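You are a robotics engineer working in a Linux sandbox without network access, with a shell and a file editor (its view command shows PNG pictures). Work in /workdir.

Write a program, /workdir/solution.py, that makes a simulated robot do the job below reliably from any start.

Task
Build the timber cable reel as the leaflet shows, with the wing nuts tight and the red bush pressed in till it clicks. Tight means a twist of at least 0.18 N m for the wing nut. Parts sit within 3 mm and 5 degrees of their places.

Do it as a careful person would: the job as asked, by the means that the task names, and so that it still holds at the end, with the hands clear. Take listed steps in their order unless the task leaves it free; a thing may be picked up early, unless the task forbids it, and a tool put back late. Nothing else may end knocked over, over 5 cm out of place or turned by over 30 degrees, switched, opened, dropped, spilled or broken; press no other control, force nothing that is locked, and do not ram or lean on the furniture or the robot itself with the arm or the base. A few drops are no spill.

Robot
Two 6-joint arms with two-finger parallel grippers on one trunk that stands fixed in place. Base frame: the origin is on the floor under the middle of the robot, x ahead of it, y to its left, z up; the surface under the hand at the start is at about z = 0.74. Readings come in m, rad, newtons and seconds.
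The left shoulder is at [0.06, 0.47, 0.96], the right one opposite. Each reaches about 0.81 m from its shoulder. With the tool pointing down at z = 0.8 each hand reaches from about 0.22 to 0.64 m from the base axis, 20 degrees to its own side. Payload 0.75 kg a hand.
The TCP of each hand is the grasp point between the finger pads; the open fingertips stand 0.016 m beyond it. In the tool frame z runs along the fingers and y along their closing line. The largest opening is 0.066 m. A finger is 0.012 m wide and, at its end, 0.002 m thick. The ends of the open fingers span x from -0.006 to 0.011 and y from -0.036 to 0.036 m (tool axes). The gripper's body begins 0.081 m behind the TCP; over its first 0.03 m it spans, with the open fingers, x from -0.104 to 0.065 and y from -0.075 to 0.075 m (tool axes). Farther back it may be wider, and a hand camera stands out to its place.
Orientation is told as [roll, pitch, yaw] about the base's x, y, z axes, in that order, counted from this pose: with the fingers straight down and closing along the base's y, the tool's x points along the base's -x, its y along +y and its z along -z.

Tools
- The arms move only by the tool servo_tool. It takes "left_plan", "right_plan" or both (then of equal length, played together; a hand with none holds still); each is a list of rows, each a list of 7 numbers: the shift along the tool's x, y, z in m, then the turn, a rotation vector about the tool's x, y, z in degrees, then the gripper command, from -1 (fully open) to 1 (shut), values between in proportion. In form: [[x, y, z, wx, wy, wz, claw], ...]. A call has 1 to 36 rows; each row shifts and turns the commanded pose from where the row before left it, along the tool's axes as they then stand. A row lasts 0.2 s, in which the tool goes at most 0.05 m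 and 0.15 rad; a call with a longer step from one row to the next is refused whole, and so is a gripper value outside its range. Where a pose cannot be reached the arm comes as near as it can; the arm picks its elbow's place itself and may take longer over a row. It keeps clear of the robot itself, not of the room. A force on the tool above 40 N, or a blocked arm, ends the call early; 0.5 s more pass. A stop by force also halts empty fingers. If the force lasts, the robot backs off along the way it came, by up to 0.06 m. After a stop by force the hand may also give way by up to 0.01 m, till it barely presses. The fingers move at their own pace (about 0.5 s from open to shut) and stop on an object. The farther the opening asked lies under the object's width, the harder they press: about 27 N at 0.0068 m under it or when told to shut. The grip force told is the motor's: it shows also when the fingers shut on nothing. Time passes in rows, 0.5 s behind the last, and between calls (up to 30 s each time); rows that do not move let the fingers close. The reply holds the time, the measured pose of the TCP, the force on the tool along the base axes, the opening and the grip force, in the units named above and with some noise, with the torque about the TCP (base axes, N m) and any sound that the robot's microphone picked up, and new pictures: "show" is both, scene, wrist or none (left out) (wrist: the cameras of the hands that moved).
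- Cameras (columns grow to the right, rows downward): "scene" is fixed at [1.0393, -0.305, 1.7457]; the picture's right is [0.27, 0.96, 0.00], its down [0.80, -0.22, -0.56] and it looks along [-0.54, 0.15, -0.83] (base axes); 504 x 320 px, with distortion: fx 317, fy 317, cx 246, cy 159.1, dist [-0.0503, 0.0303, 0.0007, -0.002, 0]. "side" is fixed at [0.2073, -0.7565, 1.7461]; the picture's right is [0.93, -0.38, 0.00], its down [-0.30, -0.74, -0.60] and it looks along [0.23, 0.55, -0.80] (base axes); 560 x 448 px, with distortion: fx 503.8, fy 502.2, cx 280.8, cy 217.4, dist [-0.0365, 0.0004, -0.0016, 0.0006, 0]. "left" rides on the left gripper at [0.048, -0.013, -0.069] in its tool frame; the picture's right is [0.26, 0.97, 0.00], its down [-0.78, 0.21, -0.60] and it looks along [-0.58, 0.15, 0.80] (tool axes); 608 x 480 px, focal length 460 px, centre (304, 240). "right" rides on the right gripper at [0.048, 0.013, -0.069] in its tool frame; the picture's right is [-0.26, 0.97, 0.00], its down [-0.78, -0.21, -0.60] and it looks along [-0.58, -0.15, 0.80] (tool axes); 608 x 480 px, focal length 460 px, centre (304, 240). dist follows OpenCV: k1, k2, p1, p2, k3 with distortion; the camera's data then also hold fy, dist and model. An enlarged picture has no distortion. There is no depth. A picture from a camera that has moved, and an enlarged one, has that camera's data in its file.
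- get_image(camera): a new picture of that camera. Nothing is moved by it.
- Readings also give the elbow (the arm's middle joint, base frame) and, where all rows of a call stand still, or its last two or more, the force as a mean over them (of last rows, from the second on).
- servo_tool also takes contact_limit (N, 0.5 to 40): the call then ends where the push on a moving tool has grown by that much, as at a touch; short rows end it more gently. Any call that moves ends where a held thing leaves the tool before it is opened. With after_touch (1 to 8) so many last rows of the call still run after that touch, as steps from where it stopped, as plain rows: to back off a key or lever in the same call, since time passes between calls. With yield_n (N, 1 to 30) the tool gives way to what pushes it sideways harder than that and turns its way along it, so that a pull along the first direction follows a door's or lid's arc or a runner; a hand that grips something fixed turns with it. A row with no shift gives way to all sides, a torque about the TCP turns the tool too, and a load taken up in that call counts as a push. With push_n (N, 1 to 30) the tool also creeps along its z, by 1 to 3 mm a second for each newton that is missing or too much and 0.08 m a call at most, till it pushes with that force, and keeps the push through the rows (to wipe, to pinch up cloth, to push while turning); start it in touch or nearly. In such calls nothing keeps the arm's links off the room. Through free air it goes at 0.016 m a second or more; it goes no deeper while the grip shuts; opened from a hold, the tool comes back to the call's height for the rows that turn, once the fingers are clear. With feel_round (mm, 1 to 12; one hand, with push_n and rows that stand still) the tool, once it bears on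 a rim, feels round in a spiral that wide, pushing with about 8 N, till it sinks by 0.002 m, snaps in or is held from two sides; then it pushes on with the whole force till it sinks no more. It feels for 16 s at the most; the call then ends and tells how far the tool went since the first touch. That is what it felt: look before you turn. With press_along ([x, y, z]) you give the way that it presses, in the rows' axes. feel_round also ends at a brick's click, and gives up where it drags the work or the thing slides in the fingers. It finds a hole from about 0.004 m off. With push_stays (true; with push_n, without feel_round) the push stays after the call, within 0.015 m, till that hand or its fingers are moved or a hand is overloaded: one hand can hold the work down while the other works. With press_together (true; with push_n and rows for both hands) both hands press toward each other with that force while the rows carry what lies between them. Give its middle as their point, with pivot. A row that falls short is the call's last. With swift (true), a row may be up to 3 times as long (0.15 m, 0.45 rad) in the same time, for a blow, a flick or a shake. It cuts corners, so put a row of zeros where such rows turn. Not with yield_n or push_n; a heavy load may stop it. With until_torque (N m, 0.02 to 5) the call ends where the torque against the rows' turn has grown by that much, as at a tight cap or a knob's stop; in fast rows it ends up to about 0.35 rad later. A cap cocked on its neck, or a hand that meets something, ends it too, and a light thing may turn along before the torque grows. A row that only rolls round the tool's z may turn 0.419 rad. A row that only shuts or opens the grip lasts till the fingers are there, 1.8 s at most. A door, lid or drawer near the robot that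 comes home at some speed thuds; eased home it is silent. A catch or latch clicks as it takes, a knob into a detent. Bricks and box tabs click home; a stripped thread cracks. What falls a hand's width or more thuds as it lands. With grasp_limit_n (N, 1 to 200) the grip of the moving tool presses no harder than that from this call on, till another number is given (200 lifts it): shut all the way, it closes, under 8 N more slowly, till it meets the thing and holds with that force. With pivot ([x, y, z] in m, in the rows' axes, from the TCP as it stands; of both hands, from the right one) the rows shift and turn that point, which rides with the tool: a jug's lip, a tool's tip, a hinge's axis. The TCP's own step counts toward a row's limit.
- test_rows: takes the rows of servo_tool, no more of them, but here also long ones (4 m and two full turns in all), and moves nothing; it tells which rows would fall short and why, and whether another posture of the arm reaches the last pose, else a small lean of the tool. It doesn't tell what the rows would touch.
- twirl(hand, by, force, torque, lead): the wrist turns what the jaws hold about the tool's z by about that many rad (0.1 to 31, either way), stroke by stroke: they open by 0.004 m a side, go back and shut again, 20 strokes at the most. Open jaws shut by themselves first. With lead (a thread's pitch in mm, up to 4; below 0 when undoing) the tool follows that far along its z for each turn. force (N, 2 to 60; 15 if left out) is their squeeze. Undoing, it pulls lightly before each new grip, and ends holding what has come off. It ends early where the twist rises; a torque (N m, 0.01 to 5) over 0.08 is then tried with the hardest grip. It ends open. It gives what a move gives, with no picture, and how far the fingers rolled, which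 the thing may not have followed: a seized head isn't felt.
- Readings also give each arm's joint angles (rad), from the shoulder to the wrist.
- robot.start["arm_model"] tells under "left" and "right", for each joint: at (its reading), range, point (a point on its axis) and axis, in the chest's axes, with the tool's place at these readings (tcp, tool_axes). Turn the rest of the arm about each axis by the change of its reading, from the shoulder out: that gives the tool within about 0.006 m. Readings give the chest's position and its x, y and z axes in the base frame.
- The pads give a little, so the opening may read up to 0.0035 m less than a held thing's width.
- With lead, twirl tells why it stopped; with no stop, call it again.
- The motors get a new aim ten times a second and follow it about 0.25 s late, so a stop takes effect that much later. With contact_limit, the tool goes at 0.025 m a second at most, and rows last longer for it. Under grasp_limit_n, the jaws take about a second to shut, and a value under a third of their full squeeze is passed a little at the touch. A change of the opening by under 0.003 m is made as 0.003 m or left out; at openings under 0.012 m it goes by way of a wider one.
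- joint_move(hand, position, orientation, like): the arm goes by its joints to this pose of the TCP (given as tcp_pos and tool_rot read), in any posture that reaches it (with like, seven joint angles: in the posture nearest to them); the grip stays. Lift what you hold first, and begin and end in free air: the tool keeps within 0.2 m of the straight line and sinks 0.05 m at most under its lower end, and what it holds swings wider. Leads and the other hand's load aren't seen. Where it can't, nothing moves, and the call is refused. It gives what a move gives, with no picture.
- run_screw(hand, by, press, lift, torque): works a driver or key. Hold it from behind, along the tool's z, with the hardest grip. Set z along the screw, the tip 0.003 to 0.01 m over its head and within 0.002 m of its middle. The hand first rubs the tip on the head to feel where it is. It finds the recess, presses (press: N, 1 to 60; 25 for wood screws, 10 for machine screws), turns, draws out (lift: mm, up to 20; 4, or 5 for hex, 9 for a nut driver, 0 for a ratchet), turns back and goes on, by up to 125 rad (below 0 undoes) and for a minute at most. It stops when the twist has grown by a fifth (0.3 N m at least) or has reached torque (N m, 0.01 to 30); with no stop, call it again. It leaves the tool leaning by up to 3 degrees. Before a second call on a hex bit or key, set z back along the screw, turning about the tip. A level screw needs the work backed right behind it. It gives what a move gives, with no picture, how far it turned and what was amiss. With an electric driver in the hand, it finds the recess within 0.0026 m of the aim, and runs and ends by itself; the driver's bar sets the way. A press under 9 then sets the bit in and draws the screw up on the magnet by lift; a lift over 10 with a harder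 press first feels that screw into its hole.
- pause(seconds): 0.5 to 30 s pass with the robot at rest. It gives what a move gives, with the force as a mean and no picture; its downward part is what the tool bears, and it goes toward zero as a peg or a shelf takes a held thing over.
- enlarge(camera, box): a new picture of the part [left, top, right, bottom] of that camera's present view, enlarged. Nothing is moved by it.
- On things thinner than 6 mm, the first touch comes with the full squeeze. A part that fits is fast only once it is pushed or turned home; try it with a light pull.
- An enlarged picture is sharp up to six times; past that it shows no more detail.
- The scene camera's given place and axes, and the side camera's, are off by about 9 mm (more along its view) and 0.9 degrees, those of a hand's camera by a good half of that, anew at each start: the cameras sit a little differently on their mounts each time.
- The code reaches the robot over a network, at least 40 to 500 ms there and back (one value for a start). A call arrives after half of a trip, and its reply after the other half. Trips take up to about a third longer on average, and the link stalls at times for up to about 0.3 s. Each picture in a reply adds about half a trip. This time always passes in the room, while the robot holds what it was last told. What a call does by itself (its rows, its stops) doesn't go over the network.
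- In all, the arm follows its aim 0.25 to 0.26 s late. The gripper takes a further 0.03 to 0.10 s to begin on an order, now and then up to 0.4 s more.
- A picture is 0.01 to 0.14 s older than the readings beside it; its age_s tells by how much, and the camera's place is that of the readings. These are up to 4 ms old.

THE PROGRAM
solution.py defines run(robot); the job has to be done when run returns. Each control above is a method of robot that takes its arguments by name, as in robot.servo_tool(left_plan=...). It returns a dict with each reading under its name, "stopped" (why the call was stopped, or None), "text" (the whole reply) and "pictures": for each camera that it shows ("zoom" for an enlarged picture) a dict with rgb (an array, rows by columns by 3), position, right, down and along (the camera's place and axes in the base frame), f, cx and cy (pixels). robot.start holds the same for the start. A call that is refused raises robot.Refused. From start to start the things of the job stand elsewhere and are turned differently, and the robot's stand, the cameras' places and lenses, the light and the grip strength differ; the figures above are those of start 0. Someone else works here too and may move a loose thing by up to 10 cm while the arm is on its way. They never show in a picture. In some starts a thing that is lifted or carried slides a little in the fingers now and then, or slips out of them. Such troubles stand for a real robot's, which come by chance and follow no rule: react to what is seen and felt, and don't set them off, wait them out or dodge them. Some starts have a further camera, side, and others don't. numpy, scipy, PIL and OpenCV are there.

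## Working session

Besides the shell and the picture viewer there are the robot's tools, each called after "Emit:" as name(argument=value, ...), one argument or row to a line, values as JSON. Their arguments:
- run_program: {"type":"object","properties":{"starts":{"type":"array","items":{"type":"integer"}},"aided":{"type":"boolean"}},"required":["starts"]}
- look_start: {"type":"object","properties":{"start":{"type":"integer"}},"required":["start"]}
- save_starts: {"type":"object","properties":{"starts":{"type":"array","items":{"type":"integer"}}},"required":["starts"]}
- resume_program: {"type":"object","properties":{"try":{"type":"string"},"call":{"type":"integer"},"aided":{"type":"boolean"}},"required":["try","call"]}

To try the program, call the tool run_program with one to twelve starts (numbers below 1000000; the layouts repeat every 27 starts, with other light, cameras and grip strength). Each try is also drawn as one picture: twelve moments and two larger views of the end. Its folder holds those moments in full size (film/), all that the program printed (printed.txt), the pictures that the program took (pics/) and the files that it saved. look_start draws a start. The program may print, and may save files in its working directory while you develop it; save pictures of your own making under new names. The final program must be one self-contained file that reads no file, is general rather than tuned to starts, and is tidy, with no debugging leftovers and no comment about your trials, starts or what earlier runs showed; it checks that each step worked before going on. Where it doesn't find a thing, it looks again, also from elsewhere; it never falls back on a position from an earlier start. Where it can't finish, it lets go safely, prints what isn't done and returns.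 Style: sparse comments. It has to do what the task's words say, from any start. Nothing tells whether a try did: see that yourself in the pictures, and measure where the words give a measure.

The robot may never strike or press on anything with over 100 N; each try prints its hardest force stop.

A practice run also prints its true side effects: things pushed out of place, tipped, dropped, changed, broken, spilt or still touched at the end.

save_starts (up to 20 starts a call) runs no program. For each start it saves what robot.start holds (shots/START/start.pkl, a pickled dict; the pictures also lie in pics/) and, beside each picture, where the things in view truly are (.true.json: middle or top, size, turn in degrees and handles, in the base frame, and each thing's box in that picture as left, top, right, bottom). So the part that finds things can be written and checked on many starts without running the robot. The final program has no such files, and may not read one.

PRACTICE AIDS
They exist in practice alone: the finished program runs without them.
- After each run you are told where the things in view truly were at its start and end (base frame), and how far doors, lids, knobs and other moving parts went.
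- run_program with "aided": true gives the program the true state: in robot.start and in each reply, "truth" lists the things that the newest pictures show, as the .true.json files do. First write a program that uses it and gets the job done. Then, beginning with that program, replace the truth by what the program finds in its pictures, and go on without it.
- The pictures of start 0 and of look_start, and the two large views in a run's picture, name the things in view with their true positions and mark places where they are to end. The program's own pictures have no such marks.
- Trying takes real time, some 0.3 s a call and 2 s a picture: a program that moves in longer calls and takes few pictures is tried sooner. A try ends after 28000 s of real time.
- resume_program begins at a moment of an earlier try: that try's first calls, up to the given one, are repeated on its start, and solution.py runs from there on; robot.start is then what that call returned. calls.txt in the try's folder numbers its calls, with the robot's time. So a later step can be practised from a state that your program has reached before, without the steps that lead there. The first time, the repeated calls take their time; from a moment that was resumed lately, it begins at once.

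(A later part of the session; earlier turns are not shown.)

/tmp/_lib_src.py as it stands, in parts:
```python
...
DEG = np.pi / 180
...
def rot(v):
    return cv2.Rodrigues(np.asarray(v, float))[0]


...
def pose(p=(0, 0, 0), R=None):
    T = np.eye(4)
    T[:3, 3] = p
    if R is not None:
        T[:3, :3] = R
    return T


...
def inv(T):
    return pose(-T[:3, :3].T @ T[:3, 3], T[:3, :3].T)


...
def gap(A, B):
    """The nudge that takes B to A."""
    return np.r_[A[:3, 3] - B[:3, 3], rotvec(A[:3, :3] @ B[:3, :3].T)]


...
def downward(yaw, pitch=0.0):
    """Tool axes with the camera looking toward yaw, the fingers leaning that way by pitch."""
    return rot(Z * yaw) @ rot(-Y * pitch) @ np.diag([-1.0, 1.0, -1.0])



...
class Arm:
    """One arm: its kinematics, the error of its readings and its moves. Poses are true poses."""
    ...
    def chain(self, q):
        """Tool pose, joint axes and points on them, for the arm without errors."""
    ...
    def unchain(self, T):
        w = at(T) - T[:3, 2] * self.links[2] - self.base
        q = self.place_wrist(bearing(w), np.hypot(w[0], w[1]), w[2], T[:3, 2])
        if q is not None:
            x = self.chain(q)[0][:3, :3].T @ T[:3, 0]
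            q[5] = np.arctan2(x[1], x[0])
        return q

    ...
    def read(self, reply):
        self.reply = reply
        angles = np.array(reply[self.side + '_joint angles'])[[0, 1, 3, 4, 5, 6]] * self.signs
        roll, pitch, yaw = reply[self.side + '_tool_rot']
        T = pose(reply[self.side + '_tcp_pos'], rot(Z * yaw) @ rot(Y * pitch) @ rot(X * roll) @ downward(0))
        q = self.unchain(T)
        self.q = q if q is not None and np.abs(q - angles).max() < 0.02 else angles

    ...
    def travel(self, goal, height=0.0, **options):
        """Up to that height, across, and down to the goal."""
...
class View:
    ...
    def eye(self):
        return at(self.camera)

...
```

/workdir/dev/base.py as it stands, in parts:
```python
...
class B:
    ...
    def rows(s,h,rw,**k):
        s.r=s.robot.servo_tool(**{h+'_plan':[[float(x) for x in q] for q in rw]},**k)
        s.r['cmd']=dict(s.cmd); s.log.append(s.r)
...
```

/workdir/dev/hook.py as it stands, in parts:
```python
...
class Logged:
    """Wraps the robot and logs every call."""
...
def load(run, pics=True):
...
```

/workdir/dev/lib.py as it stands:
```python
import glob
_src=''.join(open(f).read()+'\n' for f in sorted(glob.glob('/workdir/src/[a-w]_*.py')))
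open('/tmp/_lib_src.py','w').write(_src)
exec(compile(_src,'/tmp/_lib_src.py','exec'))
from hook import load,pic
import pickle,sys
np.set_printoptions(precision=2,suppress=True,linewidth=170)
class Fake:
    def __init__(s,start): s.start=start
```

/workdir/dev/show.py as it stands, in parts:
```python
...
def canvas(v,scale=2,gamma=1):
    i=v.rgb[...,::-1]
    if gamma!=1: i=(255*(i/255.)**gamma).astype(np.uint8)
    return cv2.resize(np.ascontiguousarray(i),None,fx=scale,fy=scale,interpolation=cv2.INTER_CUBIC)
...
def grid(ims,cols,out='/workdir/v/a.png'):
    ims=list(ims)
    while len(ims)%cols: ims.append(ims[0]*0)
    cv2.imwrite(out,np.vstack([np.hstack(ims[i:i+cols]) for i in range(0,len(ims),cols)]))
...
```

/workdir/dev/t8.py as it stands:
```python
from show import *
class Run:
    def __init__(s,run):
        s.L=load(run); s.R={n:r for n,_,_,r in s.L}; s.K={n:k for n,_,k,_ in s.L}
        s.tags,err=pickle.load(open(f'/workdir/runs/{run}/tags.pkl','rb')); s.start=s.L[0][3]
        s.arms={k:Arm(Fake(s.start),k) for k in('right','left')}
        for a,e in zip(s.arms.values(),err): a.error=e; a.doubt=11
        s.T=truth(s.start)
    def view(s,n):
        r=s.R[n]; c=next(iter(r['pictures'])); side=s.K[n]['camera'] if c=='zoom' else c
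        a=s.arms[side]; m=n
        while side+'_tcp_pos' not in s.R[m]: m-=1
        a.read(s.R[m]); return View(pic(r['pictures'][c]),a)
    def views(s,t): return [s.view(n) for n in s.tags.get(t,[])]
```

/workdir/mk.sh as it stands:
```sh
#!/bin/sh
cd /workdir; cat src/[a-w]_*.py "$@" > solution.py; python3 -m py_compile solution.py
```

View /workdir/v/a.png

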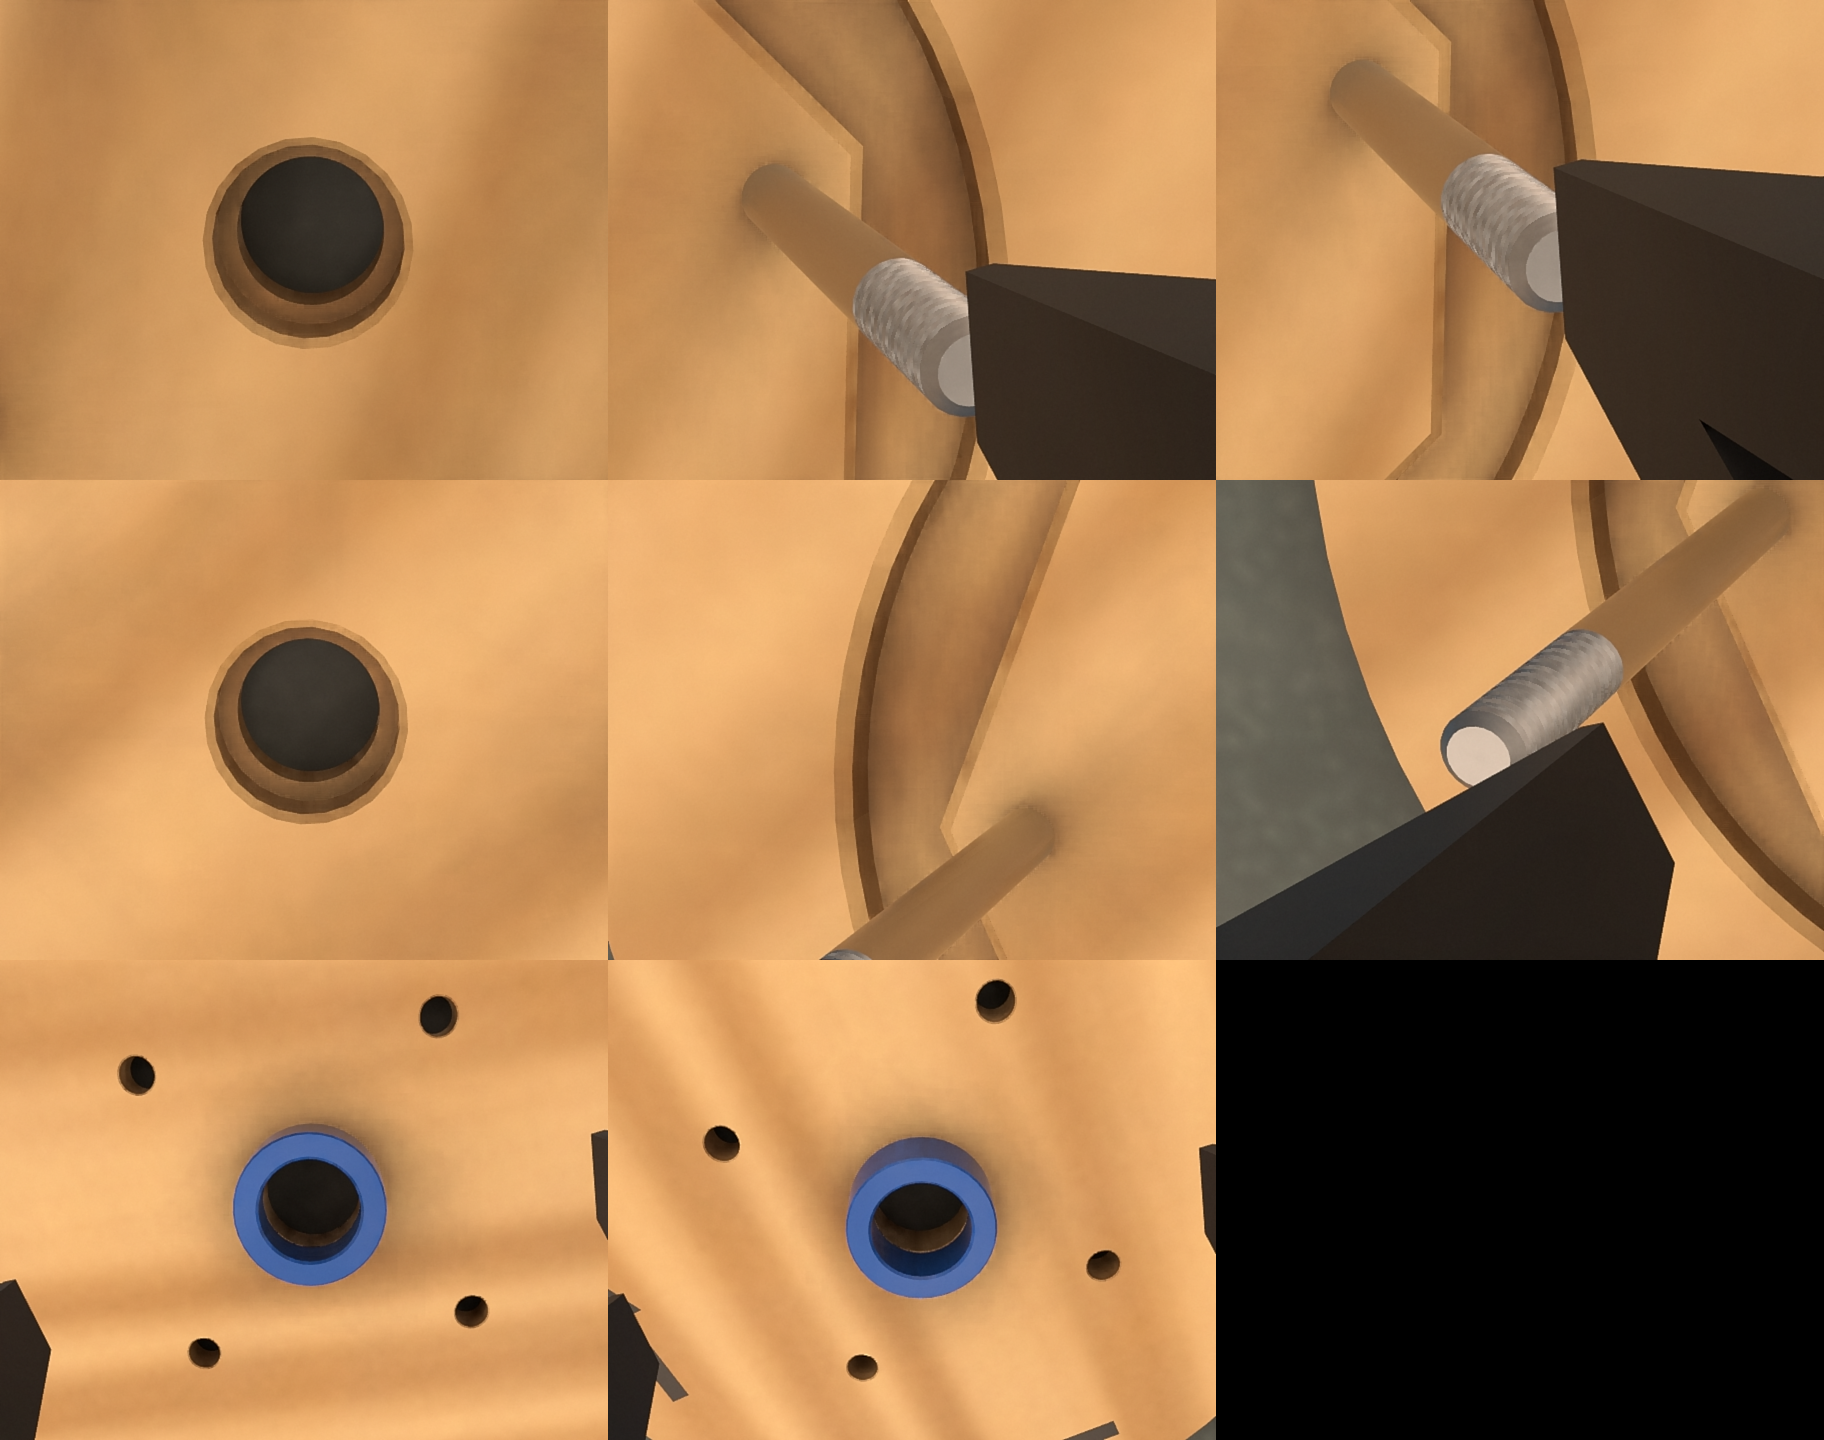

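```bash
cd /workdir/dev; cat > cmd2.py <<'E'
from show import *
L=load('008_start22'); side='right'
a=Arm(Fake(L[0][3]),side); D=a.chain(a.q)[0]; pq=a.q; pc=a.q; np.set_printoptions(precision=1,formatter={'float':lambda x:'%6.1f'%x})
c=0
for n,name,k,r in L[1:]:
    if side+'_plan' in k:
        for row in k[side+'_plan']: D=D@pose(row[:3],rot(np.array(row[3:6])*DEG))
    if side+'_tcp_pos' not in r: continue
    a.read(r); qc=a.unchain(D)
    if side+'_plan' in k and 32<n<85: print(n,'%2d'%len(k[side+'_plan']),'dc',np.clip((qc-pc)*1e3,-999,999),'dq',np.clip((a.q-pq)*1e3,-999,999),'sl',(qc-a.q)*1e3)
    pq=a.q;pc=qc
E
python3 cmd2.py
```

```text
33  1 dc [  -7.3    2.6  -25.1    9.4   12.5   -8.5] dq [  -2.9    6.8  -15.9    7.2   12.7   -5.0] sl [   0.3   10.2   -9.7   -3.1    2.1   -0.3]
34  1 dc [  -4.2  -24.3   -8.8    2.1   -0.3   -2.1] dq [  -4.1    1.5  -15.7    3.0    4.0   -2.2] sl [   0.2  -15.6   -2.8   -4.0   -2.2   -0.3]
35  1 dc [   0.0   -5.5    9.7   -8.0   -9.0    0.1] dq [  -0.8   -0.2   -0.1   -2.4   -4.3   -2.8] sl [   1.1  -20.9    7.0   -9.6   -6.9    2.7]
36  1 dc [   4.9   -5.2    6.4    8.0   -0.0    8.4] dq [   1.0   -8.3   16.8   -1.4  -14.5    2.4] sl [   5.0  -17.8   -3.4   -0.2    7.6    8.7]
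37  1 dc [   0.0    0.0    0.0    0.0    0.0    0.0] dq [   0.4   -0.4    0.4    0.0   -0.0    0.4] sl [   4.6  -17.3   -3.8   -0.2    7.6    8.3]
41 16 dc [-103.0  109.6 -155.5    3.7   74.7 -999.0] dq [ -98.3   85.7 -171.5   12.1   87.5 -999.0] sl [  -0.2    6.5   12.2   -8.6   -5.2    2.0]
42  1 dc [   5.2    4.3    4.4   -9.0   -2.7    8.4] dq [  -0.5    6.9    5.2   -6.8   -3.3    5.2] sl [   5.5    4.0   11.5  -10.8   -4.6    5.2]
43  1 dc [   1.1  -23.8  -10.1   -2.3    0.3   -8.4] dq [   0.7    1.7   -1.7   -2.7   -2.3   -2.2] sl [   5.9  -21.5    3.1  -10.4   -2.0   -1.0]
44  1 dc [  -0.0   -4.3    9.5    0.0    9.0    0.0] dq [   1.2   -5.2   10.9   -0.9    3.0   -3.0] sl [   4.7  -20.6    1.7   -9.4    4.1    2.0]
45  1 dc [  -5.0   -0.0  -10.0    8.0   -0.0    8.2] dq [   0.4   -1.5   -1.5    6.1   -2.0    4.1] sl [  -0.6  -19.2   -6.8   -7.5    6.1    6.1]
46  1 dc [   0.0    0.0    0.0    0.0    0.0    0.0] dq [  -0.3   -0.2   -2.4    0.4    0.3   -0.2] sl [  -0.3  -19.0   -4.4   -7.9    5.8    6.3]
50 10 dc [  42.2  -61.4  158.6   -8.7  -76.8  639.0] dq [  37.5  -86.9  141.1   -8.9  -65.4  638.6] sl [   4.4    6.4   13.1   -7.8   -5.7    6.7]
51  1 dc [  -5.3    3.4    8.1    8.0   -2.6   -8.4] dq [  -0.4    3.7   10.2    6.4   -2.4   -1.6] sl [  -0.4    6.2   11.0   -6.2   -5.8   -0.1]
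52  1 dc [   0.0   -0.0   -9.6   -8.0    0.0   -0.0] dq [  -0.1    0.3    1.2   -5.7   -0.8   -1.4] sl [  -0.3    5.9    0.2   -8.6   -5.0    1.3]
53  1 dc [   0.0   -0.0   -3.4    8.0    8.9    8.4] dq [  -0.3   -0.2    1.0    0.1   -1.2    6.6] sl [  -0.0    6.0   -4.2   -0.6    5.1    3.0]
54  1 dc [   0.0    0.0   -4.4    3.0    1.9   -8.4] dq [  -0.6    0.5   -3.1    9.9    7.9   -1.5] sl [   0.5    5.5   -5.4   -7.5   -1.0   -3.9]
55  1 dc [   0.0    0.0    0.0    0.0    0.0    0.0] dq [   0.5    0.5   -1.0   -1.6   -0.8    0.7] sl [  -0.0    5.0   -4.4   -6.0   -0.2   -4.6]
59 12 dc [-329.5  125.4 -311.3   -4.8  185.5  753.2] dq [-331.3  123.0 -303.4    3.2  178.1  744.8] sl [   1.8    7.5  -12.3  -14.0    7.2    3.7]
60  1 dc [   5.2    0.0   -3.6   -8.6   -0.0    0.7] dq [   0.8    4.2  -12.2   -7.0    7.4    0.7] sl [   6.2    3.2   -3.7  -15.6   -0.3    3.7]
61  1 dc [   2.6  -24.1    9.9   -1.6   -9.2    0.0] dq [  -0.2   -0.2    0.1   -0.1   -2.0    1.7] sl [   9.0  -20.6    6.1  -17.0   -7.5    2.1]
62  1 dc [   2.5   -4.0    8.5   -1.4   -6.1   -8.3] dq [   2.8   -3.9    8.5   -2.3   -8.3   -2.9] sl [   8.7  -20.7    6.1  -16.0   -5.3   -3.3]
63  1 dc [   0.0    0.0    0.0    8.0    9.0    8.4] dq [   1.0    0.0   13.2    4.7   -2.4   -2.7] sl [   7.6  -20.7   -7.1  -12.8    6.1    7.8]
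64  1 dc [   0.0    0.0    0.0    0.0    0.0    0.0] dq [   0.2   -0.4   -0.2    0.1    1.6    0.3] sl [   7.5  -20.3   -7.0  -12.9    4.5    7.6]
65 15 dc [-267.9   -8.4  150.0  353.7 -138.4 -999.0] dq [-261.7  -31.6  140.5  353.7 -133.9 -999.0] sl [   1.3    2.9    2.5  -12.9    0.1    0.9]
66  1 dc [  -0.7    2.3   -0.0   -8.0    9.0    8.4] dq [  -0.5    4.3    2.4   -0.1    3.9   -0.4] sl [   1.2    0.9    0.1  -20.7    5.2    9.7]
67  1 dc [   0.5  -23.8   -9.9   -7.0    2.0    2.4] dq [  -0.7   -0.5   -8.7   -8.7   12.5   10.2] sl [   2.4  -22.4   -1.1  -19.0   -5.3    2.0]
68  1 dc [   5.1   -1.4    9.6    7.9  -10.8   -8.3] dq [   1.5   -1.2    3.0    1.9  -13.9   -7.8] sl [   5.9  -22.7    5.5  -13.0   -2.2    1.4]
69  1 dc [  -5.2   -0.1    3.1    0.1    9.0    0.0] dq [  -0.6    0.1   10.5    3.5    7.7   -1.3] sl [   1.3  -22.8   -2.0  -16.4   -1.0    2.7]
70  1 dc [   0.0    0.0    0.0    0.0    0.0    0.0] dq [  -0.0    0.5   -1.5   -0.0    1.0    0.4] sl [   1.3  -23.3   -0.4  -16.4   -2.0    2.3]
71 27 dc [ 487.9  159.2 -282.1 -703.6  118.4  999.0] dq [ 481.7  164.1 -292.4 -704.6  120.5  999.0] sl [   7.5  -28.2    9.9  -15.4   -4.0    9.1]
72  1 dc [   0.3  -12.8    0.9   -0.1    0.1    0.9] dq [   0.5  -16.3   14.7   -0.0   -6.4    2.8] sl [   7.3  -24.7   -3.9  -15.5    2.5    7.2]
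73  1 dc [  -0.4   24.0  -13.6    0.1    8.9   -8.6] dq [   0.3   -3.3  -10.6   -0.4    7.9    1.1] sl [   6.6    2.7   -6.9  -15.0    3.6   -2.5]
74  1 dc [  -5.0    6.7   -3.1    0.1   -8.9   -3.0] dq [   0.2    3.7   -6.5   -1.1   -2.5   -1.7] sl [   1.4    5.7   -3.5  -13.9   -2.8   -3.8]
75  1 dc [  -0.9    3.0    9.6    1.1    9.0   -1.2] dq [  -0.3    7.3   -2.7    1.2   10.2   -6.5] sl [   0.9    1.4    8.8  -13.9   -3.9    1.5]
76  1 dc [   0.0    0.0    0.0    0.0    0.0    0.0] dq [  -0.5   -0.6    1.2    1.0   -0.8   -0.2] sl [   1.3    1.9    7.6  -14.9   -3.2    1.7]
77 13 dc [-585.6 -792.6  999.0  362.9 -299.8 -999.0] dq [-585.8 -798.8  999.0  365.0 -304.7 -999.0] sl [   1.6    8.1   -0.6  -17.0    1.7   10.7]
78  1 dc [   5.2    8.9   -9.6   -7.9    9.1    8.3] dq [   0.6    7.0    0.6   -0.9   -2.6    2.4] sl [   6.2   10.0  -10.8  -24.0   13.4   16.5]
79  1 dc [  -0.0    1.8   -2.0   -5.8    4.6    3.7] dq [   0.2    7.4   -0.1   -5.9    9.4   -0.3] sl [   6.0    4.5  -12.6  -23.8    8.6   20.5]
80  1 dc [   0.6  -23.7   -2.1   -0.3   -9.0    4.2] dq [  -0.7    0.6   -3.5   -1.6   -2.1    4.5] sl [   7.3  -19.8  -11.3  -22.5    1.7   20.2]
81  1 dc [   0.0   -6.1    9.6    8.0   -2.9    0.1] dq [   0.2   -6.2   -0.9    2.8   -0.5    6.7] sl [   7.1  -19.7   -0.7  -17.3   -0.7   13.7]
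82  1 dc [   0.0    0.0    0.0    0.0    0.0    0.0] dq [  -1.0   -1.2    1.2    1.7   -1.1   -1.4] sl [   8.1  -18.5   -1.9  -19.0    0.4   15.1]
84 16 dc [-162.0 -143.8  217.5  -20.8 -252.2 -999.0] dq [-160.0 -165.5  214.5  -13.4 -251.9 -999.0] sl [   6.1    3.1    1.1  -26.5    0.1   21.4]
```

```bash
cd /workdir; ls runs/006_start3; cut -c1-220 runs/006_start3/printed.txt | head -5; cat dev/kin3.py; cat > src/x_fric.py <<'E'

import sys,pickle; sys.path.insert(0,'/workdir/dev')
from hook import Logged
def run(robot):
    robot=Logged(robot)
    a=Arm(robot,'right'); b=Arm(robot,'left')
    out=[]
    for s in(a,b):
        s.travel(pose((.42,-.2*s.mirror,.98),downward(.5*s.mirror)),rest=2)
    st={s:[s.q+s.slack,s.q+s.slack] for s in(a,b)}
    def go(tag,offs):
        k={}
        for s in(a,b):
            q0,c=st[s]; rows=[]
            for o in offs:
                d=gap(inv(s.chain(c)[0])@s.chain(q0+o*1e-3)[0],np.eye(4)); c=q0+o*1e-3; rows.append([float(x) for x in np.r_[d[:3],d[3:]/DEG,-1]])
            st[s][1]=c; k[s.side+'_plan']=rows
        r=robot.servo_tool(**k)
        for s in(a,b): s.read(r); out.append((tag,s.side,(st[s][1]-st[s][0])*1e3,(s.q-st[s][0])*1e3))
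    one=np.ones(6)
    for i in list(range(0,30))+list(range(30,-10,-1)): go('ramp',[one*i*1.5])
    for j in(2,4):
        for i in list(range(0,14))+list(range(14,0,-1)): go('solo%d'%j,[np.eye(6)[j]*i*1.5])
    for n,v in((8,4),(12,2),(5,8)):
        for rep in range(8):
            sg=1 if rep%2 else -1
            go('slow%d'%v,[one*sg*50]*2+[one*sg*v*k for k in range(n,-1,-1)])
    B=np.array([3,15,6,5,5,5.])
    for rep in range(10):
        sg=1 if rep%2 else -1
        go('dither',[one*sg*50]*2+[B*sg*(-1)**k*m for k,m in enumerate((3,2.6,2.2,1.9,1.6,1.3,1,.7,.4,0))])
    for i in range(8): go('still',[one*0])
    for i in range(12): go('tiny',[one*.05*(i%2)])
    pickle.dump(out,open('fr.pkl','wb'))
E
./mk.sh src/x_fric.py
```

```text
calls.txt
film
film.png
log.pkl
pics
printed.txt
solution.py
right err [1.  0.2 4.2] [ 0.6 -0.3 -0.4] [0.4, -0.8, 3.1] None 2.1
from kin2 import *
import sys
L=pickle.load(open(f'/workdir/runs/006_start{sys.argv[1]}/log.pkl','rb'));m=L[0]['arm_model']['right']
rec={}
for l in L[2:]:
    q0=np.array(l['right_joint angles'])[J6]
    q=ik(m,np.array(l['right_tcp_pos']),Rof(l['right_tool_rot']),q0); qc=ik(m,*l['cmd']['right'],q0)
    a,b,ax,P=fk(m,q);J=np.vstack([np.cross(ax,a-P).T,ax.T]);tau=J.T@np.r_[l['right_contact_force'],l['right_wrist_torque']]
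    j,s=l['tag']
    if j=='still': print(np.round((qc-q)*1e3,1),np.round(tau,2))
    else: rec.setdefault(j,[]).append(((qc-q)[j]*1e3,tau[j]))
for j in rec:
    r=np.array(rec[j]);print(j,'lag',' '.join(f'{x:.0f}' for x in r[:,0]));print('  tau',' '.join(f'{x:.1f}' for x in r[:,1]))
```

Emit:
run_program(
  starts=[22,4],
  aided=true,
)

```text
start 22: the program crashed; ended at 114 s after 129 calls; force stops 0; side effects: none; picture: runs/009_start22/film.png
truly, at the start (base frame, m): lower flange middle [0.496, -0.094, 0.803], turned 96.0 degrees; spindle tube middle [0.611, -0.276, 0.797], turned -66.0 degrees; upper flange middle [0.403, -0.486, 0.756], turned 87.0 degrees; stave middle [0.485, 0.107, 0.796], turned -90.0 degrees; stave middle [0.485, 0.159, 0.796], turned -90.0 degrees; stave middle [0.485, 0.211, 0.796], turned -90.0 degrees; stave middle [0.485, 0.263, 0.796], turned -90.0 degrees; stave middle [0.58, 0.107, 0.796], turned -90.0 degrees; stave middle [0.58, 0.159, 0.796], turned -90.0 degrees; stave middle [0.58, 0.211, 0.796], turned -90.0 degrees; stave middle [0.58, 0.263, 0.796], turned -90.0 degrees; thick washer middle [0.325, 0.095, 0.758], turned -90.0 degrees; thick washer middle [0.325, 0.155, 0.758], turned -90.0 degrees; thick washer middle [0.325, 0.215, 0.758], turned -90.0 degrees; thick washer middle [0.325, 0.275, 0.758], turned -90.0 degrees; wing nut middle [0.505, 0.384, 0.748], turned 53.0 degrees
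truly, at the end (base frame, m): lower flange middle [0.496, -0.094, 0.803], turned 96.0 degrees; spindle tube middle [0.611, -0.276, 0.797], turned -66.0 degrees; upper flange middle [0.403, -0.486, 0.756], turned 87.0 degrees; stave middle [0.485, 0.107, 0.796], turned -90.0 degrees; stave middle [0.485, 0.159, 0.796], turned -90.0 degrees; stave middle [0.485, 0.211, 0.796], turned -90.0 degrees; stave middle [0.485, 0.263, 0.796], turned -90.0 degrees; stave middle [0.58, 0.107, 0.796], turned -90.0 degrees; stave middle [0.58, 0.159, 0.796], turned -90.0 degrees; stave middle [0.58, 0.211, 0.796], turned -90.0 degrees; stave middle [0.58, 0.263, 0.796], turned -90.0 degrees; thick washer middle [0.325, 0.095, 0.758], turned -90.0 degrees; thick washer middle [0.325, 0.155, 0.758], turned -90.0 degrees; thick washer middle [0.325, 0.215, 0.758], turned -90.0 degrees; thick washer middle [0.325, 0.275, 0.758], turned -90.0 degrees; wing nut middle [0.505, 0.384, 0.748], turned 53.0 degrees
Traceback (most recent call last):
  File "solution.py", line 738, in run
    go('slow%d'%v,[one*sg*50]*2+[one*sg*v*k for k in range(n,-1,-1)])
    ~~^^^^^^^^^^^^^^^^^^^^^^^^^^^^^^^^^^^^^^^^^^^^^^^^^^^^^^^^^^^^^^^
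  File "solution.py", line 729, in go
    r=robot.servo_tool(**k)
  File "/workdir/dev/hook.py", line 15, in g
    r=f(**k); s.n+=1; s._dump(name,k,r); return r
Refused: row 1 steps farther than a row can; nothing moved

start 4: the program crashed; ended at 120 s after 129 calls; force stops 0; side effects: none; picture: runs/009_start4/film.png
truly, at the start (base frame, m): lower flange middle [0.455, -0.069, 0.803], turned -92.0 degrees; spindle tube middle [0.524, -0.25, 0.797], turned -87.0 degrees; upper flange middle [0.431, -0.45, 0.756], turned 88.0 degrees; stave middle [0.485, 0.107, 0.796], turned -90.0 degrees; stave middle [0.485, 0.159, 0.796], turned -90.0 degrees; stave middle [0.485, 0.211, 0.796], turned -90.0 degrees; stave middle [0.485, 0.263, 0.796], turned -90.0 degrees; stave middle [0.58, 0.107, 0.796], turned -90.0 degrees; stave middle [0.58, 0.159, 0.796], turned -90.0 degrees; stave middle [0.58, 0.211, 0.796], turned -90.0 degrees; stave middle [0.58, 0.263, 0.796], turned -90.0 degrees; thick washer middle [0.325, 0.095, 0.758], turned -90.0 degrees; thick washer middle [0.325, 0.155, 0.758], turned -90.0 degrees; thick washer middle [0.325, 0.215, 0.758], turned -90.0 degrees; thick washer middle [0.325, 0.275, 0.758], turned -90.0 degrees; wing nut middle [0.353, -0.279, 0.748], turned -71.0 degrees
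truly, at the end (base frame, m): lower flange middle [0.455, -0.069, 0.803], turned -92.0 degrees; spindle tube middle [0.524, -0.25, 0.797], turned -87.0 degrees; upper flange middle [0.431, -0.45, 0.756], turned 88.0 degrees; stave middle [0.485, 0.107, 0.796], turned -90.0 degrees; stave middle [0.485, 0.159, 0.796], turned -90.0 degrees; stave middle [0.485, 0.211, 0.796], turned -90.0 degrees; stave middle [0.485, 0.263, 0.796], turned -90.0 degrees; stave middle [0.58, 0.107, 0.796], turned -90.0 degrees; stave middle [0.58, 0.159, 0.796], turned -90.0 degrees; stave middle [0.58, 0.211, 0.796], turned -90.0 degrees; stave middle [0.58, 0.263, 0.796], turned -90.0 degrees; thick washer middle [0.325, 0.095, 0.758], turned -90.0 degrees; thick washer middle [0.325, 0.155, 0.758], turned -90.0 degrees; thick washer middle [0.325, 0.215, 0.758], turned -90.0 degrees; thick washer middle [0.325, 0.275, 0.758], turned -90.0 degrees; wing nut middle [0.353, -0.279, 0.748], turned -71.0 degrees
Traceback (most recent call last):
  File "solution.py", line 738, in run
    go('slow%d'%v,[one*sg*50]*2+[one*sg*v*k for k in range(n,-1,-1)])
    ~~^^^^^^^^^^^^^^^^^^^^^^^^^^^^^^^^^^^^^^^^^^^^^^^^^^^^^^^^^^^^^^^
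  File "solution.py", line 729, in go
    r=robot.servo_tool(**k)
  File "/workdir/dev/hook.py", line 15, in g
    r=f(**k); s.n+=1; s._dump(name,k,r); return r
Refused: row 1 steps farther than a row can; nothing moved
```

```bash
cd /workdir/dev; cat > cmd3.py <<'E'
from show import *
for run,side in(('009_start22','right'),('009_start4','left')):
    L=load(run)
    a=Arm(Fake(L[0][3]),side); D=a.chain(a.q)[0]; rec=[]
    for n,name,k,r in L[1:]:
        if side+'_plan' in k:
            for row in k[side+'_plan']: D=D@pose(row[:3],rot(np.array(row[3:6])*DEG))
        a.read(r); rec.append((a.unchain(D),a.q))
    rec=np.array(rec[2:])*1e3; rec-=rec[0,0]
    for j in range(6): print('j',j,' '.join('%d'%round(x) for x in (rec[:70,0,j]-rec[:70,1,j])))
    for j,s in((2,slice(70,98)),(4,slice(98,126))): print('solo',j,' '.join('%d'%round(x) for x in (rec[s,0,j]-rec[s,1,j])),'| other',' '.join('%d'%round(x) for x in rec[s,1,6-j]))
    print(np.round(np.diff([l[3]['clock'] for l in L[3:12]]),2))
E
python3 cmd3.py
```

```text
j 0 0 1 3 5 6 5 5 6 7 6 6 5 4 4 5 7 6 5 2 3 4 4 6 3 2 5 5 5 2 4 5 4 2 0 0 -1 -3 -2 -3 -2 -1 -1 0 2 -1 -1 1 2 1 0 0 2 2 2 1 0 0 -1 2 0 0 1 1 3 1 0 0 -1 0 1
j 1 -12 -10 -10 -7 -6 -4 -2 0 2 4 4 7 8 10 10 12 13 13 15 11 12 14 15 11 11 13 13 14 15 15 17 12 12 9 8 6 5 3 3 0 -1 -2 -3 -5 -6 -8 -8 -10 -11 -12 -13 -14 -16 -16 -10 -12 -10 -12 -14 -14 -14 -14 -11 -12 -13 -15 -16 -17 -17 -15
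j 2 2 -2 -3 -3 -1 -1 -4 -4 -3 -5 -3 -4 -4 -3 0 -3 -5 -3 -6 -5 -4 -4 -6 -3 -2 -1 0 1 -2 -1 -4 -4 -8 -8 -9 -10 -11 -12 -15 -12 -12 -12 -12 -9 -7 -8 -11 -11 -13 -13 -12 -8 -4 -3 -5 -5 -8 -9 -5 -8 -8 -11 -9 -8 -9 -5 -4 -3 -4 -6
j 3 -9 -8 -8 -11 -9 -9 -8 -8 -7 -6 -6 -5 -4 -1 -7 -6 -5 -5 -3 -8 -6 -6 -5 -2 -1 -9 -7 -5 -4 -2 -8 -9 -6 -11 -8 -9 -9 -8 -9 -8 -9 -10 -9 -10 -8 -9 -9 -11 -12 -7 -6 -9 -10 -13 -7 -9 -10 -11 -14 -8 -8 -10 -12 -13 -7 -9 -11 -11 -7 -8
j 4 0 6 4 7 9 3 7 6 7 9 0 2 5 3 2 6 9 5 8 1 2 5 7 0 1 3 -1 1 1 2 2 -3 -2 -1 0 -2 -3 1 1 -3 4 1 0 -2 1 -1 3 1 -1 -2 0 -1 -4 -7 2 0 1 -1 -5 -3 1 2 3 0 0 -2 -5 -4 -4 0
j 5 -3 -2 0 3 5 4 3 4 5 3 3 2 2 0 2 4 5 2 -1 4 5 7 9 5 5 7 8 8 3 3 3 1 -1 0 -1 -2 -4 -3 -4 -4 0 0 1 4 4 3 5 6 5 3 3 7 6 7 6 5 6 5 9 1 3 3 5 6 5 4 5 3 4 4
solo 2 0 1 4 0 -2 0 0 1 -1 1 1 0 -4 -3 -2 -4 -4 -4 -7 -9 -10 -10 -10 -11 -11 -14 -15 -14 | other -6 -4 -2 -6 -7 -4 -6 -6 -7 -5 -4 -6 -7 -7 -8 -8 -6 -1 -4 -3 -3 -2 -1 -1 -5 -9 -9 -7
solo 4 2 5 6 7 9 11 7 8 9 6 7 4 6 7 9 6 4 3 -1 -1 -3 -4 -3 -5 6 5 4 2 | other 9 10 9 8 8 8 6 6 7 7 6 6 6 6 6 5 6 5 4 6 5 5 6 5 3 3 3 3
[1.1 0.8 0.8 0.9 1.  0.9 0.8 0.8]
j 0 -5 -4 -1 0 2 3 4 5 4 3 4 5 4 4 5 3 4 3 5 6 2 2 2 4 5 4 5 4 1 2 2 2 0 -1 0 -1 0 0 -2 -2 1 1 0 0 0 0 0 -1 2 1 0 0 0 3 3 1 2 1 1 2 0 -1 0 0 0 -1 -2 1 2 2
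j 1 4 4 5 6 3 4 4 6 6 8 7 9 6 6 6 1 2 5 1 2 2 2 4 5 2 4 6 6 1 3 3 2 0 -1 -1 -3 -6 -6 -8 -9 -11 -12 -13 -15 -17 -18 -19 -20 -21 -21 -21 -21 -22 -21 -22 -20 -20 -21 -23 -24 -21 -22 -24 -23 -24 -25 -23 -23 -22 -23
j 2 0 3 5 4 3 4 7 3 4 4 4 1 0 1 3 5 6 5 8 5 6 9 5 3 4 6 5 6 7 8 10 5 4 2 -1 -2 1 -3 -3 -4 -4 -5 -2 -3 -1 -2 -1 -2 -1 2 -1 -2 -2 -3 -2 -2 -4 -5 -2 -1 -1 2 4 3 2 1 1 -2 -3 -1
j 3 -6 -5 -9 -7 -6 -4 -8 -5 -6 -4 -7 -6 -4 -4 -8 -7 -5 -4 -9 -7 -4 -3 -5 -7 -3 -2 -6 -4 -3 -2 -4 -7 -9 -9 -10 -12 -13 -6 -5 -7 -9 -10 -11 -13 -14 -9 -10 -11 -12 -6 -8 -8 -10 -12 -14 -6 -8 -9 -11 -13 -7 -8 -11 -12 -13 -10 -9 -10 -13 -13
j 4 -9 -3 0 1 -3 -2 -2 0 1 -2 -2 0 0 -1 -1 -4 -2 1 0 1 -3 -4 1 2 -5 -4 0 -1 -6 -5 -5 -6 -7 -6 -5 -7 -9 -5 -7 -8 -6 -6 -7 -7 -10 -11 -11 -7 -8 -7 -7 -5 -6 -4 -5 1 2 -1 -3 -3 -5 -7 -9 -3 -5 -6 -3 -3 -1 -3
j 5 -1 1 2 3 4 6 8 8 8 6 7 9 6 8 7 5 7 6 6 7 5 5 6 8 8 6 9 9 6 7 6 7 6 3 4 2 3 3 1 1 4 2 1 0 0 1 -1 -4 -1 4 3 1 2 5 5 1 2 2 2 3 2 1 2 2 2 2 -1 1 1 1
solo 2 7 7 9 9 5 2 3 6 7 6 2 1 3 4 5 4 4 2 -1 -2 -3 -3 -4 -5 1 2 1 -1 | other -8 1 2 2 1 -1 0 6 6 2 1 -2 1 2 2 2 4 4 4 4 5 2 2 1 2 5 4 4
solo 4 -4 -4 -3 1 2 4 -1 0 2 3 2 3 5 6 8 3 2 -3 -5 -7 -9 -8 -10 1 -1 -2 -4 -6 | other 1 1 0 1 0 0 -2 -2 -2 -2 -1 -1 -1 0 0 -2 -2 0 -1 -2 -3 -1 -2 -3 -2 -2 -2 -3
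[0.9 1.1 0.9 0.9 1.  0.9 1.  0.9]
```

```bash
cd /workdir; sed -i "/go('ramp'/d; /for j in(2,4):/d; /go('solo/d; s/\[one\*sg\*50\]\*2/[one*sg*20,one*sg*40,one*sg*45]/; s/range(8):\$/range(14):/; s/for rep in range(10)/for rep in range(14)/; s/((8,4),(12,2),(5,8))/((8,4),(14,2),(4,10),(2,20))/" src/x_fric.py; ./mk.sh src/x_fric.py
```

```text
(no output)
```

Emit:
run_program(
  starts=[22],
  aided=true,
)

```text
start 22: the program crashed; ended at 165 s after 59 calls; force stops 0; side effects: none; picture: runs/010_start22/film.png
truly, at the start (base frame, m): lower flange middle [0.496, -0.094, 0.803], turned 96.0 degrees; spindle tube middle [0.611, -0.276, 0.797], turned -66.0 degrees; upper flange middle [0.403, -0.486, 0.756], turned 87.0 degrees; stave middle [0.485, 0.107, 0.796], turned -90.0 degrees; stave middle [0.485, 0.159, 0.796], turned -90.0 degrees; stave middle [0.485, 0.211, 0.796], turned -90.0 degrees; stave middle [0.485, 0.263, 0.796], turned -90.0 degrees; stave middle [0.58, 0.107, 0.796], turned -90.0 degrees; stave middle [0.58, 0.159, 0.796], turned -90.0 degrees; stave middle [0.58, 0.211, 0.796], turned -90.0 degrees; stave middle [0.58, 0.263, 0.796], turned -90.0 degrees; thick washer middle [0.325, 0.095, 0.758], turned -90.0 degrees; thick washer middle [0.325, 0.155, 0.758], turned -90.0 degrees; thick washer middle [0.325, 0.215, 0.758], turned -90.0 degrees; thick washer middle [0.325, 0.275, 0.758], turned -90.0 degrees; wing nut middle [0.505, 0.384, 0.748], turned 53.0 degrees
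truly, at the end (base frame, m): lower flange middle [0.496, -0.094, 0.803], turned 96.0 degrees; spindle tube middle [0.611, -0.276, 0.797], turned -66.0 degrees; upper flange middle [0.403, -0.486, 0.756], turned 87.0 degrees; stave middle [0.485, 0.107, 0.796], turned -90.0 degrees; stave middle [0.485, 0.159, 0.796], turned -90.0 degrees; stave middle [0.485, 0.211, 0.796], turned -90.0 degrees; stave middle [0.485, 0.263, 0.796], turned -90.0 degrees; stave middle [0.58, 0.107, 0.796], turned -90.0 degrees; stave middle [0.58, 0.159, 0.796], turned -90.0 degrees; stave middle [0.58, 0.211, 0.796], turned -90.0 degrees; stave middle [0.58, 0.263, 0.796], turned -90.0 degrees; thick washer middle [0.325, 0.095, 0.758], turned -90.0 degrees; thick washer middle [0.325, 0.155, 0.758], turned -90.0 degrees; thick washer middle [0.325, 0.215, 0.758], turned -90.0 degrees; thick washer middle [0.325, 0.275, 0.758], turned -90.0 degrees; wing nut middle [0.505, 0.384, 0.748], turned 53.0 degrees
Traceback (most recent call last):
  File "solution.py", line 739, in run
    go('dither',[one*sg*20,one*sg*40,one*sg*45]+[B*sg*(-1)**k*m for k,m in enumerate((3,2.6,2.2,1.9,1.6,1.3,1,.7,.4,0))])
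    ~~^^^^^^^^^^^^^^^^^^^^^^^^^^^^^^^^^^^^^^^^^^^^^^^^^^^^^^^^^^^^^^^^^^^^^^^^^^^^^^^^^^^^^^^^^^^^^^^^^^^^^^^^^^^^^^^^^^^
  File "solution.py", line 729, in go
    r=robot.servo_tool(**k)
  File "/workdir/dev/hook.py", line 15, in g
    r=f(**k); s.n+=1; s._dump(name,k,r); return r
Refused: row 5 steps farther than a row can; nothing moved
```

```bash
cd /workdir; python3 - <<'E'
import pickle,numpy as np
np.set_printoptions(precision=1,suppress=True,linewidth=170)
o=pickle.load(open('runs/010_start22/fr.pkl','rb'))
for side in('right','left'):
    for t in dict.fromkeys(x[0] for x in o):
        A=np.array([x[3] for x in o if x[0]==t and x[1]==side])
        print(side,t,'half',(A[1::2].mean(0)-A[::2].mean(0))/2,'mid',A.mean(0),'sd',np.sqrt((A[1::2].var(0,ddof=1)+A[::2].var(0,ddof=1))/2))
E
```

```text
Traceback (most recent call last):
  File "<stdin>", line 3, in <module>
FileNotFoundError: [Errno 2] No such file or directory: 'runs/010_start22/fr.pkl'
```

```bash
cd /workdir; sed -i "s/for n,v in((8,4),(14,2),(4,10),(2,20)):/for n,v in((8,4),(2,20)):/; s/B\*sg\*(-1)\*\*k\*m for k,m in enumerate((3,2.6,2.2,1.9,1.6,1.3,1,.7,.4,0))/B*sg*(-1)**k*m for k,m in enumerate((2,2,1.8,1.6,1.4,1.2,1,.7,.4,0))/" src/x_fric.py
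python3 - <<'E'
s=open('/workdir/src/x_fric.py').read()
s=s.replace("    for i in range(8): go('still'","""    B2=np.array([6,0,9,9,9,9.])
    for rep in range(14):
        sg=1 if rep%2 else -1
        go('dither2',[one*sg*20,one*sg*40,one*sg*45]+[B2*sg*(-1)**k*m for k,m in enumerate((1.5,1.2,1,.8,.6,.4,0))])
    for i in range(8): go('still'""")
open('/workdir/src/x_fric.py','w').write(s)
E
./mk.sh src/x_fric.py; cd dev; python3 - <<'E'
from show import *
np.set_printoptions(precision=1)
L=load('010_start22')
for side in('right','left'):
    a=Arm(Fake(L[0][3]),side); Q=[]
    for n,name,k,r in L[3:]: a.read(r); Q.append(a.q*1e3)
    Q=np.array(Q)
    for i,t in enumerate((4,2,10,20)):
        A=Q[14*i:14*i+14]-Q.mean(0); print(side,t,'half',(A[1::2].mean(0)-A[::2].mean(0))/2,'mid',A.mean(0),'sd',np.sqrt((A[1::2].var(0,ddof=1)+A[::2].var(0,ddof=1))/2))
E
```

```text
right 4 half [ 2.1 13.4  6.7  4.3  3.   0.5] mid [-2.1 -3.4 -0.8  1.3  4.6 -3.9] sd [1.4 2.9 5.  1.8 3.4 2.6]
right 2 half [ 3.5 13.7  3.7  0.5  3.   1.2] mid [ 0.2 -0.6  1.6  1.1 -1.2 -0.3] sd [1.3 2.5 2.5 1.8 4.7 2.5]
right 10 half [ 2.4 15.5  4.3  2.2  5.1  3.3] mid [ 0.7  2.   0.4 -0.5 -2.7  1.7] sd [1.5 2.3 3.  2.6 2.4 2.3]
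right 20 half [ 1.5 14.3  6.9  3.6  3.5  2.5] mid [ 1.1  2.  -1.1 -1.9 -0.7  2.5] sd [2.2 2.9 3.5 2.1 2.2 3.5]
left 4 half [ 2.6 13.9  5.3  3.5  4.   3. ] mid [ 0.3 -4.6  2.1 -1.2  0.5 -2. ] sd [1.4 2.4 3.7 1.5 2.3 3.2]
left 2 half [ 3.  16.   1.   1.6  4.3  4.1] mid [ 0.6 -1.9  3.2 -1.2 -1.7  1.2] sd [1.5 1.9 2.7 2.  2.6 2.7]
left 10 half [ 1.7 14.8  4.8  2.7  4.1  3.7] mid [-0.7  2.8 -1.1  1.  -0.2  0.4] sd [2.  1.8 4.1 2.5 3.  2.9]
left 20 half [ 0.9 13.8  7.2  3.5  3.3  2.9] mid [-0.2  3.7 -4.2  1.4  1.4  0.4] sd [1.5 3.  4.3 2.2 3.  3.4]
```

Emit:
run_program(
  starts=[22],
  aided=true,
)

```text
start 22: the program ran to its end; ended at 174 s after 78 calls; force stops 0; side effects: none; picture: runs/011_start22/film.png
truly, at the start (base frame, m): lower flange middle [0.496, -0.094, 0.803], turned 96.0 degrees; spindle tube middle [0.611, -0.276, 0.797], turned -66.0 degrees; upper flange middle [0.403, -0.486, 0.756], turned 87.0 degrees; stave middle [0.485, 0.107, 0.796], turned -90.0 degrees; stave middle [0.485, 0.159, 0.796], turned -90.0 degrees; stave middle [0.485, 0.211, 0.796], turned -90.0 degrees; stave middle [0.485, 0.263, 0.796], turned -90.0 degrees; stave middle [0.58, 0.107, 0.796], turned -90.0 degrees; stave middle [0.58, 0.159, 0.796], turned -90.0 degrees; stave middle [0.58, 0.211, 0.796], turned -90.0 degrees; stave middle [0.58, 0.263, 0.796], turned -90.0 degrees; thick washer middle [0.325, 0.095, 0.758], turned -90.0 degrees; thick washer middle [0.325, 0.155, 0.758], turned -90.0 degrees; thick washer middle [0.325, 0.215, 0.758], turned -90.0 degrees; thick washer middle [0.325, 0.275, 0.758], turned -90.0 degrees; wing nut middle [0.505, 0.384, 0.748], turned 53.0 degrees
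truly, at the end (base frame, m): lower flange middle [0.496, -0.094, 0.803], turned 96.0 degrees; spindle tube middle [0.611, -0.276, 0.797], turned -66.0 degrees; upper flange middle [0.403, -0.486, 0.756], turned 87.0 degrees; stave middle [0.485, 0.107, 0.796], turned -90.0 degrees; stave middle [0.485, 0.159, 0.796], turned -90.0 degrees; stave middle [0.485, 0.211, 0.796], turned -90.0 degrees; stave middle [0.485, 0.263, 0.796], turned -90.0 degrees; stave middle [0.58, 0.107, 0.796], turned -90.0 degrees; stave middle [0.58, 0.159, 0.796], turned -90.0 degrees; stave middle [0.58, 0.211, 0.796], turned -90.0 degrees; stave middle [0.58, 0.263, 0.796], turned -90.0 degrees; thick washer middle [0.325, 0.095, 0.758], turned -90.0 degrees; thick washer middle [0.325, 0.155, 0.758], turned -90.0 degrees; thick washer middle [0.325, 0.215, 0.758], turned -90.0 degrees; thick washer middle [0.325, 0.275, 0.758], turned -90.0 degrees; wing nut middle [0.505, 0.384, 0.748], turned 53.0 degrees
```

```bash
cd /workdir; python3 - <<'E'
import pickle,numpy as np
np.set_printoptions(precision=1,suppress=True,linewidth=170)
o=pickle.load(open('runs/011_start22/fr.pkl','rb'))
for side in('right','left'):
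    for t in dict.fromkeys(x[0] for x in o):
        A=np.array([x[3] for x in o if x[0]==t and x[1]==side])
        print(side,t,'half',(A[1::2].mean(0)-A[::2].mean(0))/2,'mid',A.mean(0),'sd',np.sqrt((A[1::2].var(0,ddof=1)+A[::2].var(0,ddof=1))/2))
E
```

```text
right slow4 half [ 3.  12.9  7.2  2.8  2.4  0.8] mid [-1.5 -4.7 12.9  3.6 -6.7 -3.7] sd [1.4 3.3 4.7 2.2 3.8 2.2]
right slow20 half [ 1.9 13.2  8.4  2.8  2.9  3.2] mid [-1.4 -6.4 16.1  3.5 -9.  -2.6] sd [1.4 2.1 3.9 2.  3.3 1.6]
right dither half [-0.5  2.  -0.   0.6  0.8  0.6] mid [ -1.7  -7.7  16.2   4.2 -10.6  -4.5] sd [1.3 4.2 4.9 2.2 3.  2.2]
right dither2 half [-0.3 10.5  2.2  0.4 -0.6  1.2] mid [-2.4 -8.6 17.6  4.5 -9.5 -4.4] sd [1.1 1.8 3.1 1.3 2.1 1.3]
right still half [-0.1 -0.3  0.1 -0.  -0.1 -0.1] mid [ -0.9  -1.6  23.5   4.  -13.3  -1.8] sd [0.2 0.9 0.8 0.2 0.9 0.3]
right tiny half [ 0.  -0.1 -0.1 -0.  -0.   0.1] mid [  0.1  -4.2  21.3   3.3 -13.3  -0.7] sd [0.4 1.  1.9 0.2 1.4 0.5]
left slow4 half [ 2.5 13.6  5.2  3.6  3.5  3.5] mid [-2.  10.8 -5.8  5.7  0.1 -1.8] sd [1.1 2.3 1.9 1.6 1.5 1.9]
left slow20 half [ 1.1 14.4  5.   2.6  3.9  4.4] mid [-1.3 10.7 -5.1  5.3 -2.6 -0.7] sd [2.  4.1 5.7 2.2 4.3 2.9]
left dither half [-0.7  1.4  1.6  0.2  0.6  1. ] mid [ -1.1  13.  -10.    5.4   0.9   0.7] sd [1.  2.3 4.3 1.2 4.1 2.1]
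left dither2 half [-0.3  9.4  1.7 -0.7 -0.2  0.7] mid [ -1.7  14.1 -10.5   5.1   1.3   0.5] sd [1.1 2.5 2.9 1.2 3.2 1.6]
left still half [ 0.1 -0.1  0.  -0.2 -0.   0.1] mid [ -2.8  21.  -11.1   3.8   3.9   3.5] sd [0.6 0.9 0.7 1.  0.5 0.7]
left tiny half [-0.  -0.1  0.   0.  -0.1 -0.1] mid [ -2.2  19.2 -11.7   3.3   4.4   3.2] sd [0.1 0.8 0.8 0.1 0.9 0.3]
```

```bash
cd /workdir/dev; python3 - <<'E'
from t8 import *
r=Run('008_start4')
grid([canvas(v,1,.55) for v in r.views('hand')]+[canvas(v,1) for v in r.views('stavez')[:2]+r.views('washerz')[:1]+r.views('tube')[:1]],3)
E
```

```text
(no output)
```

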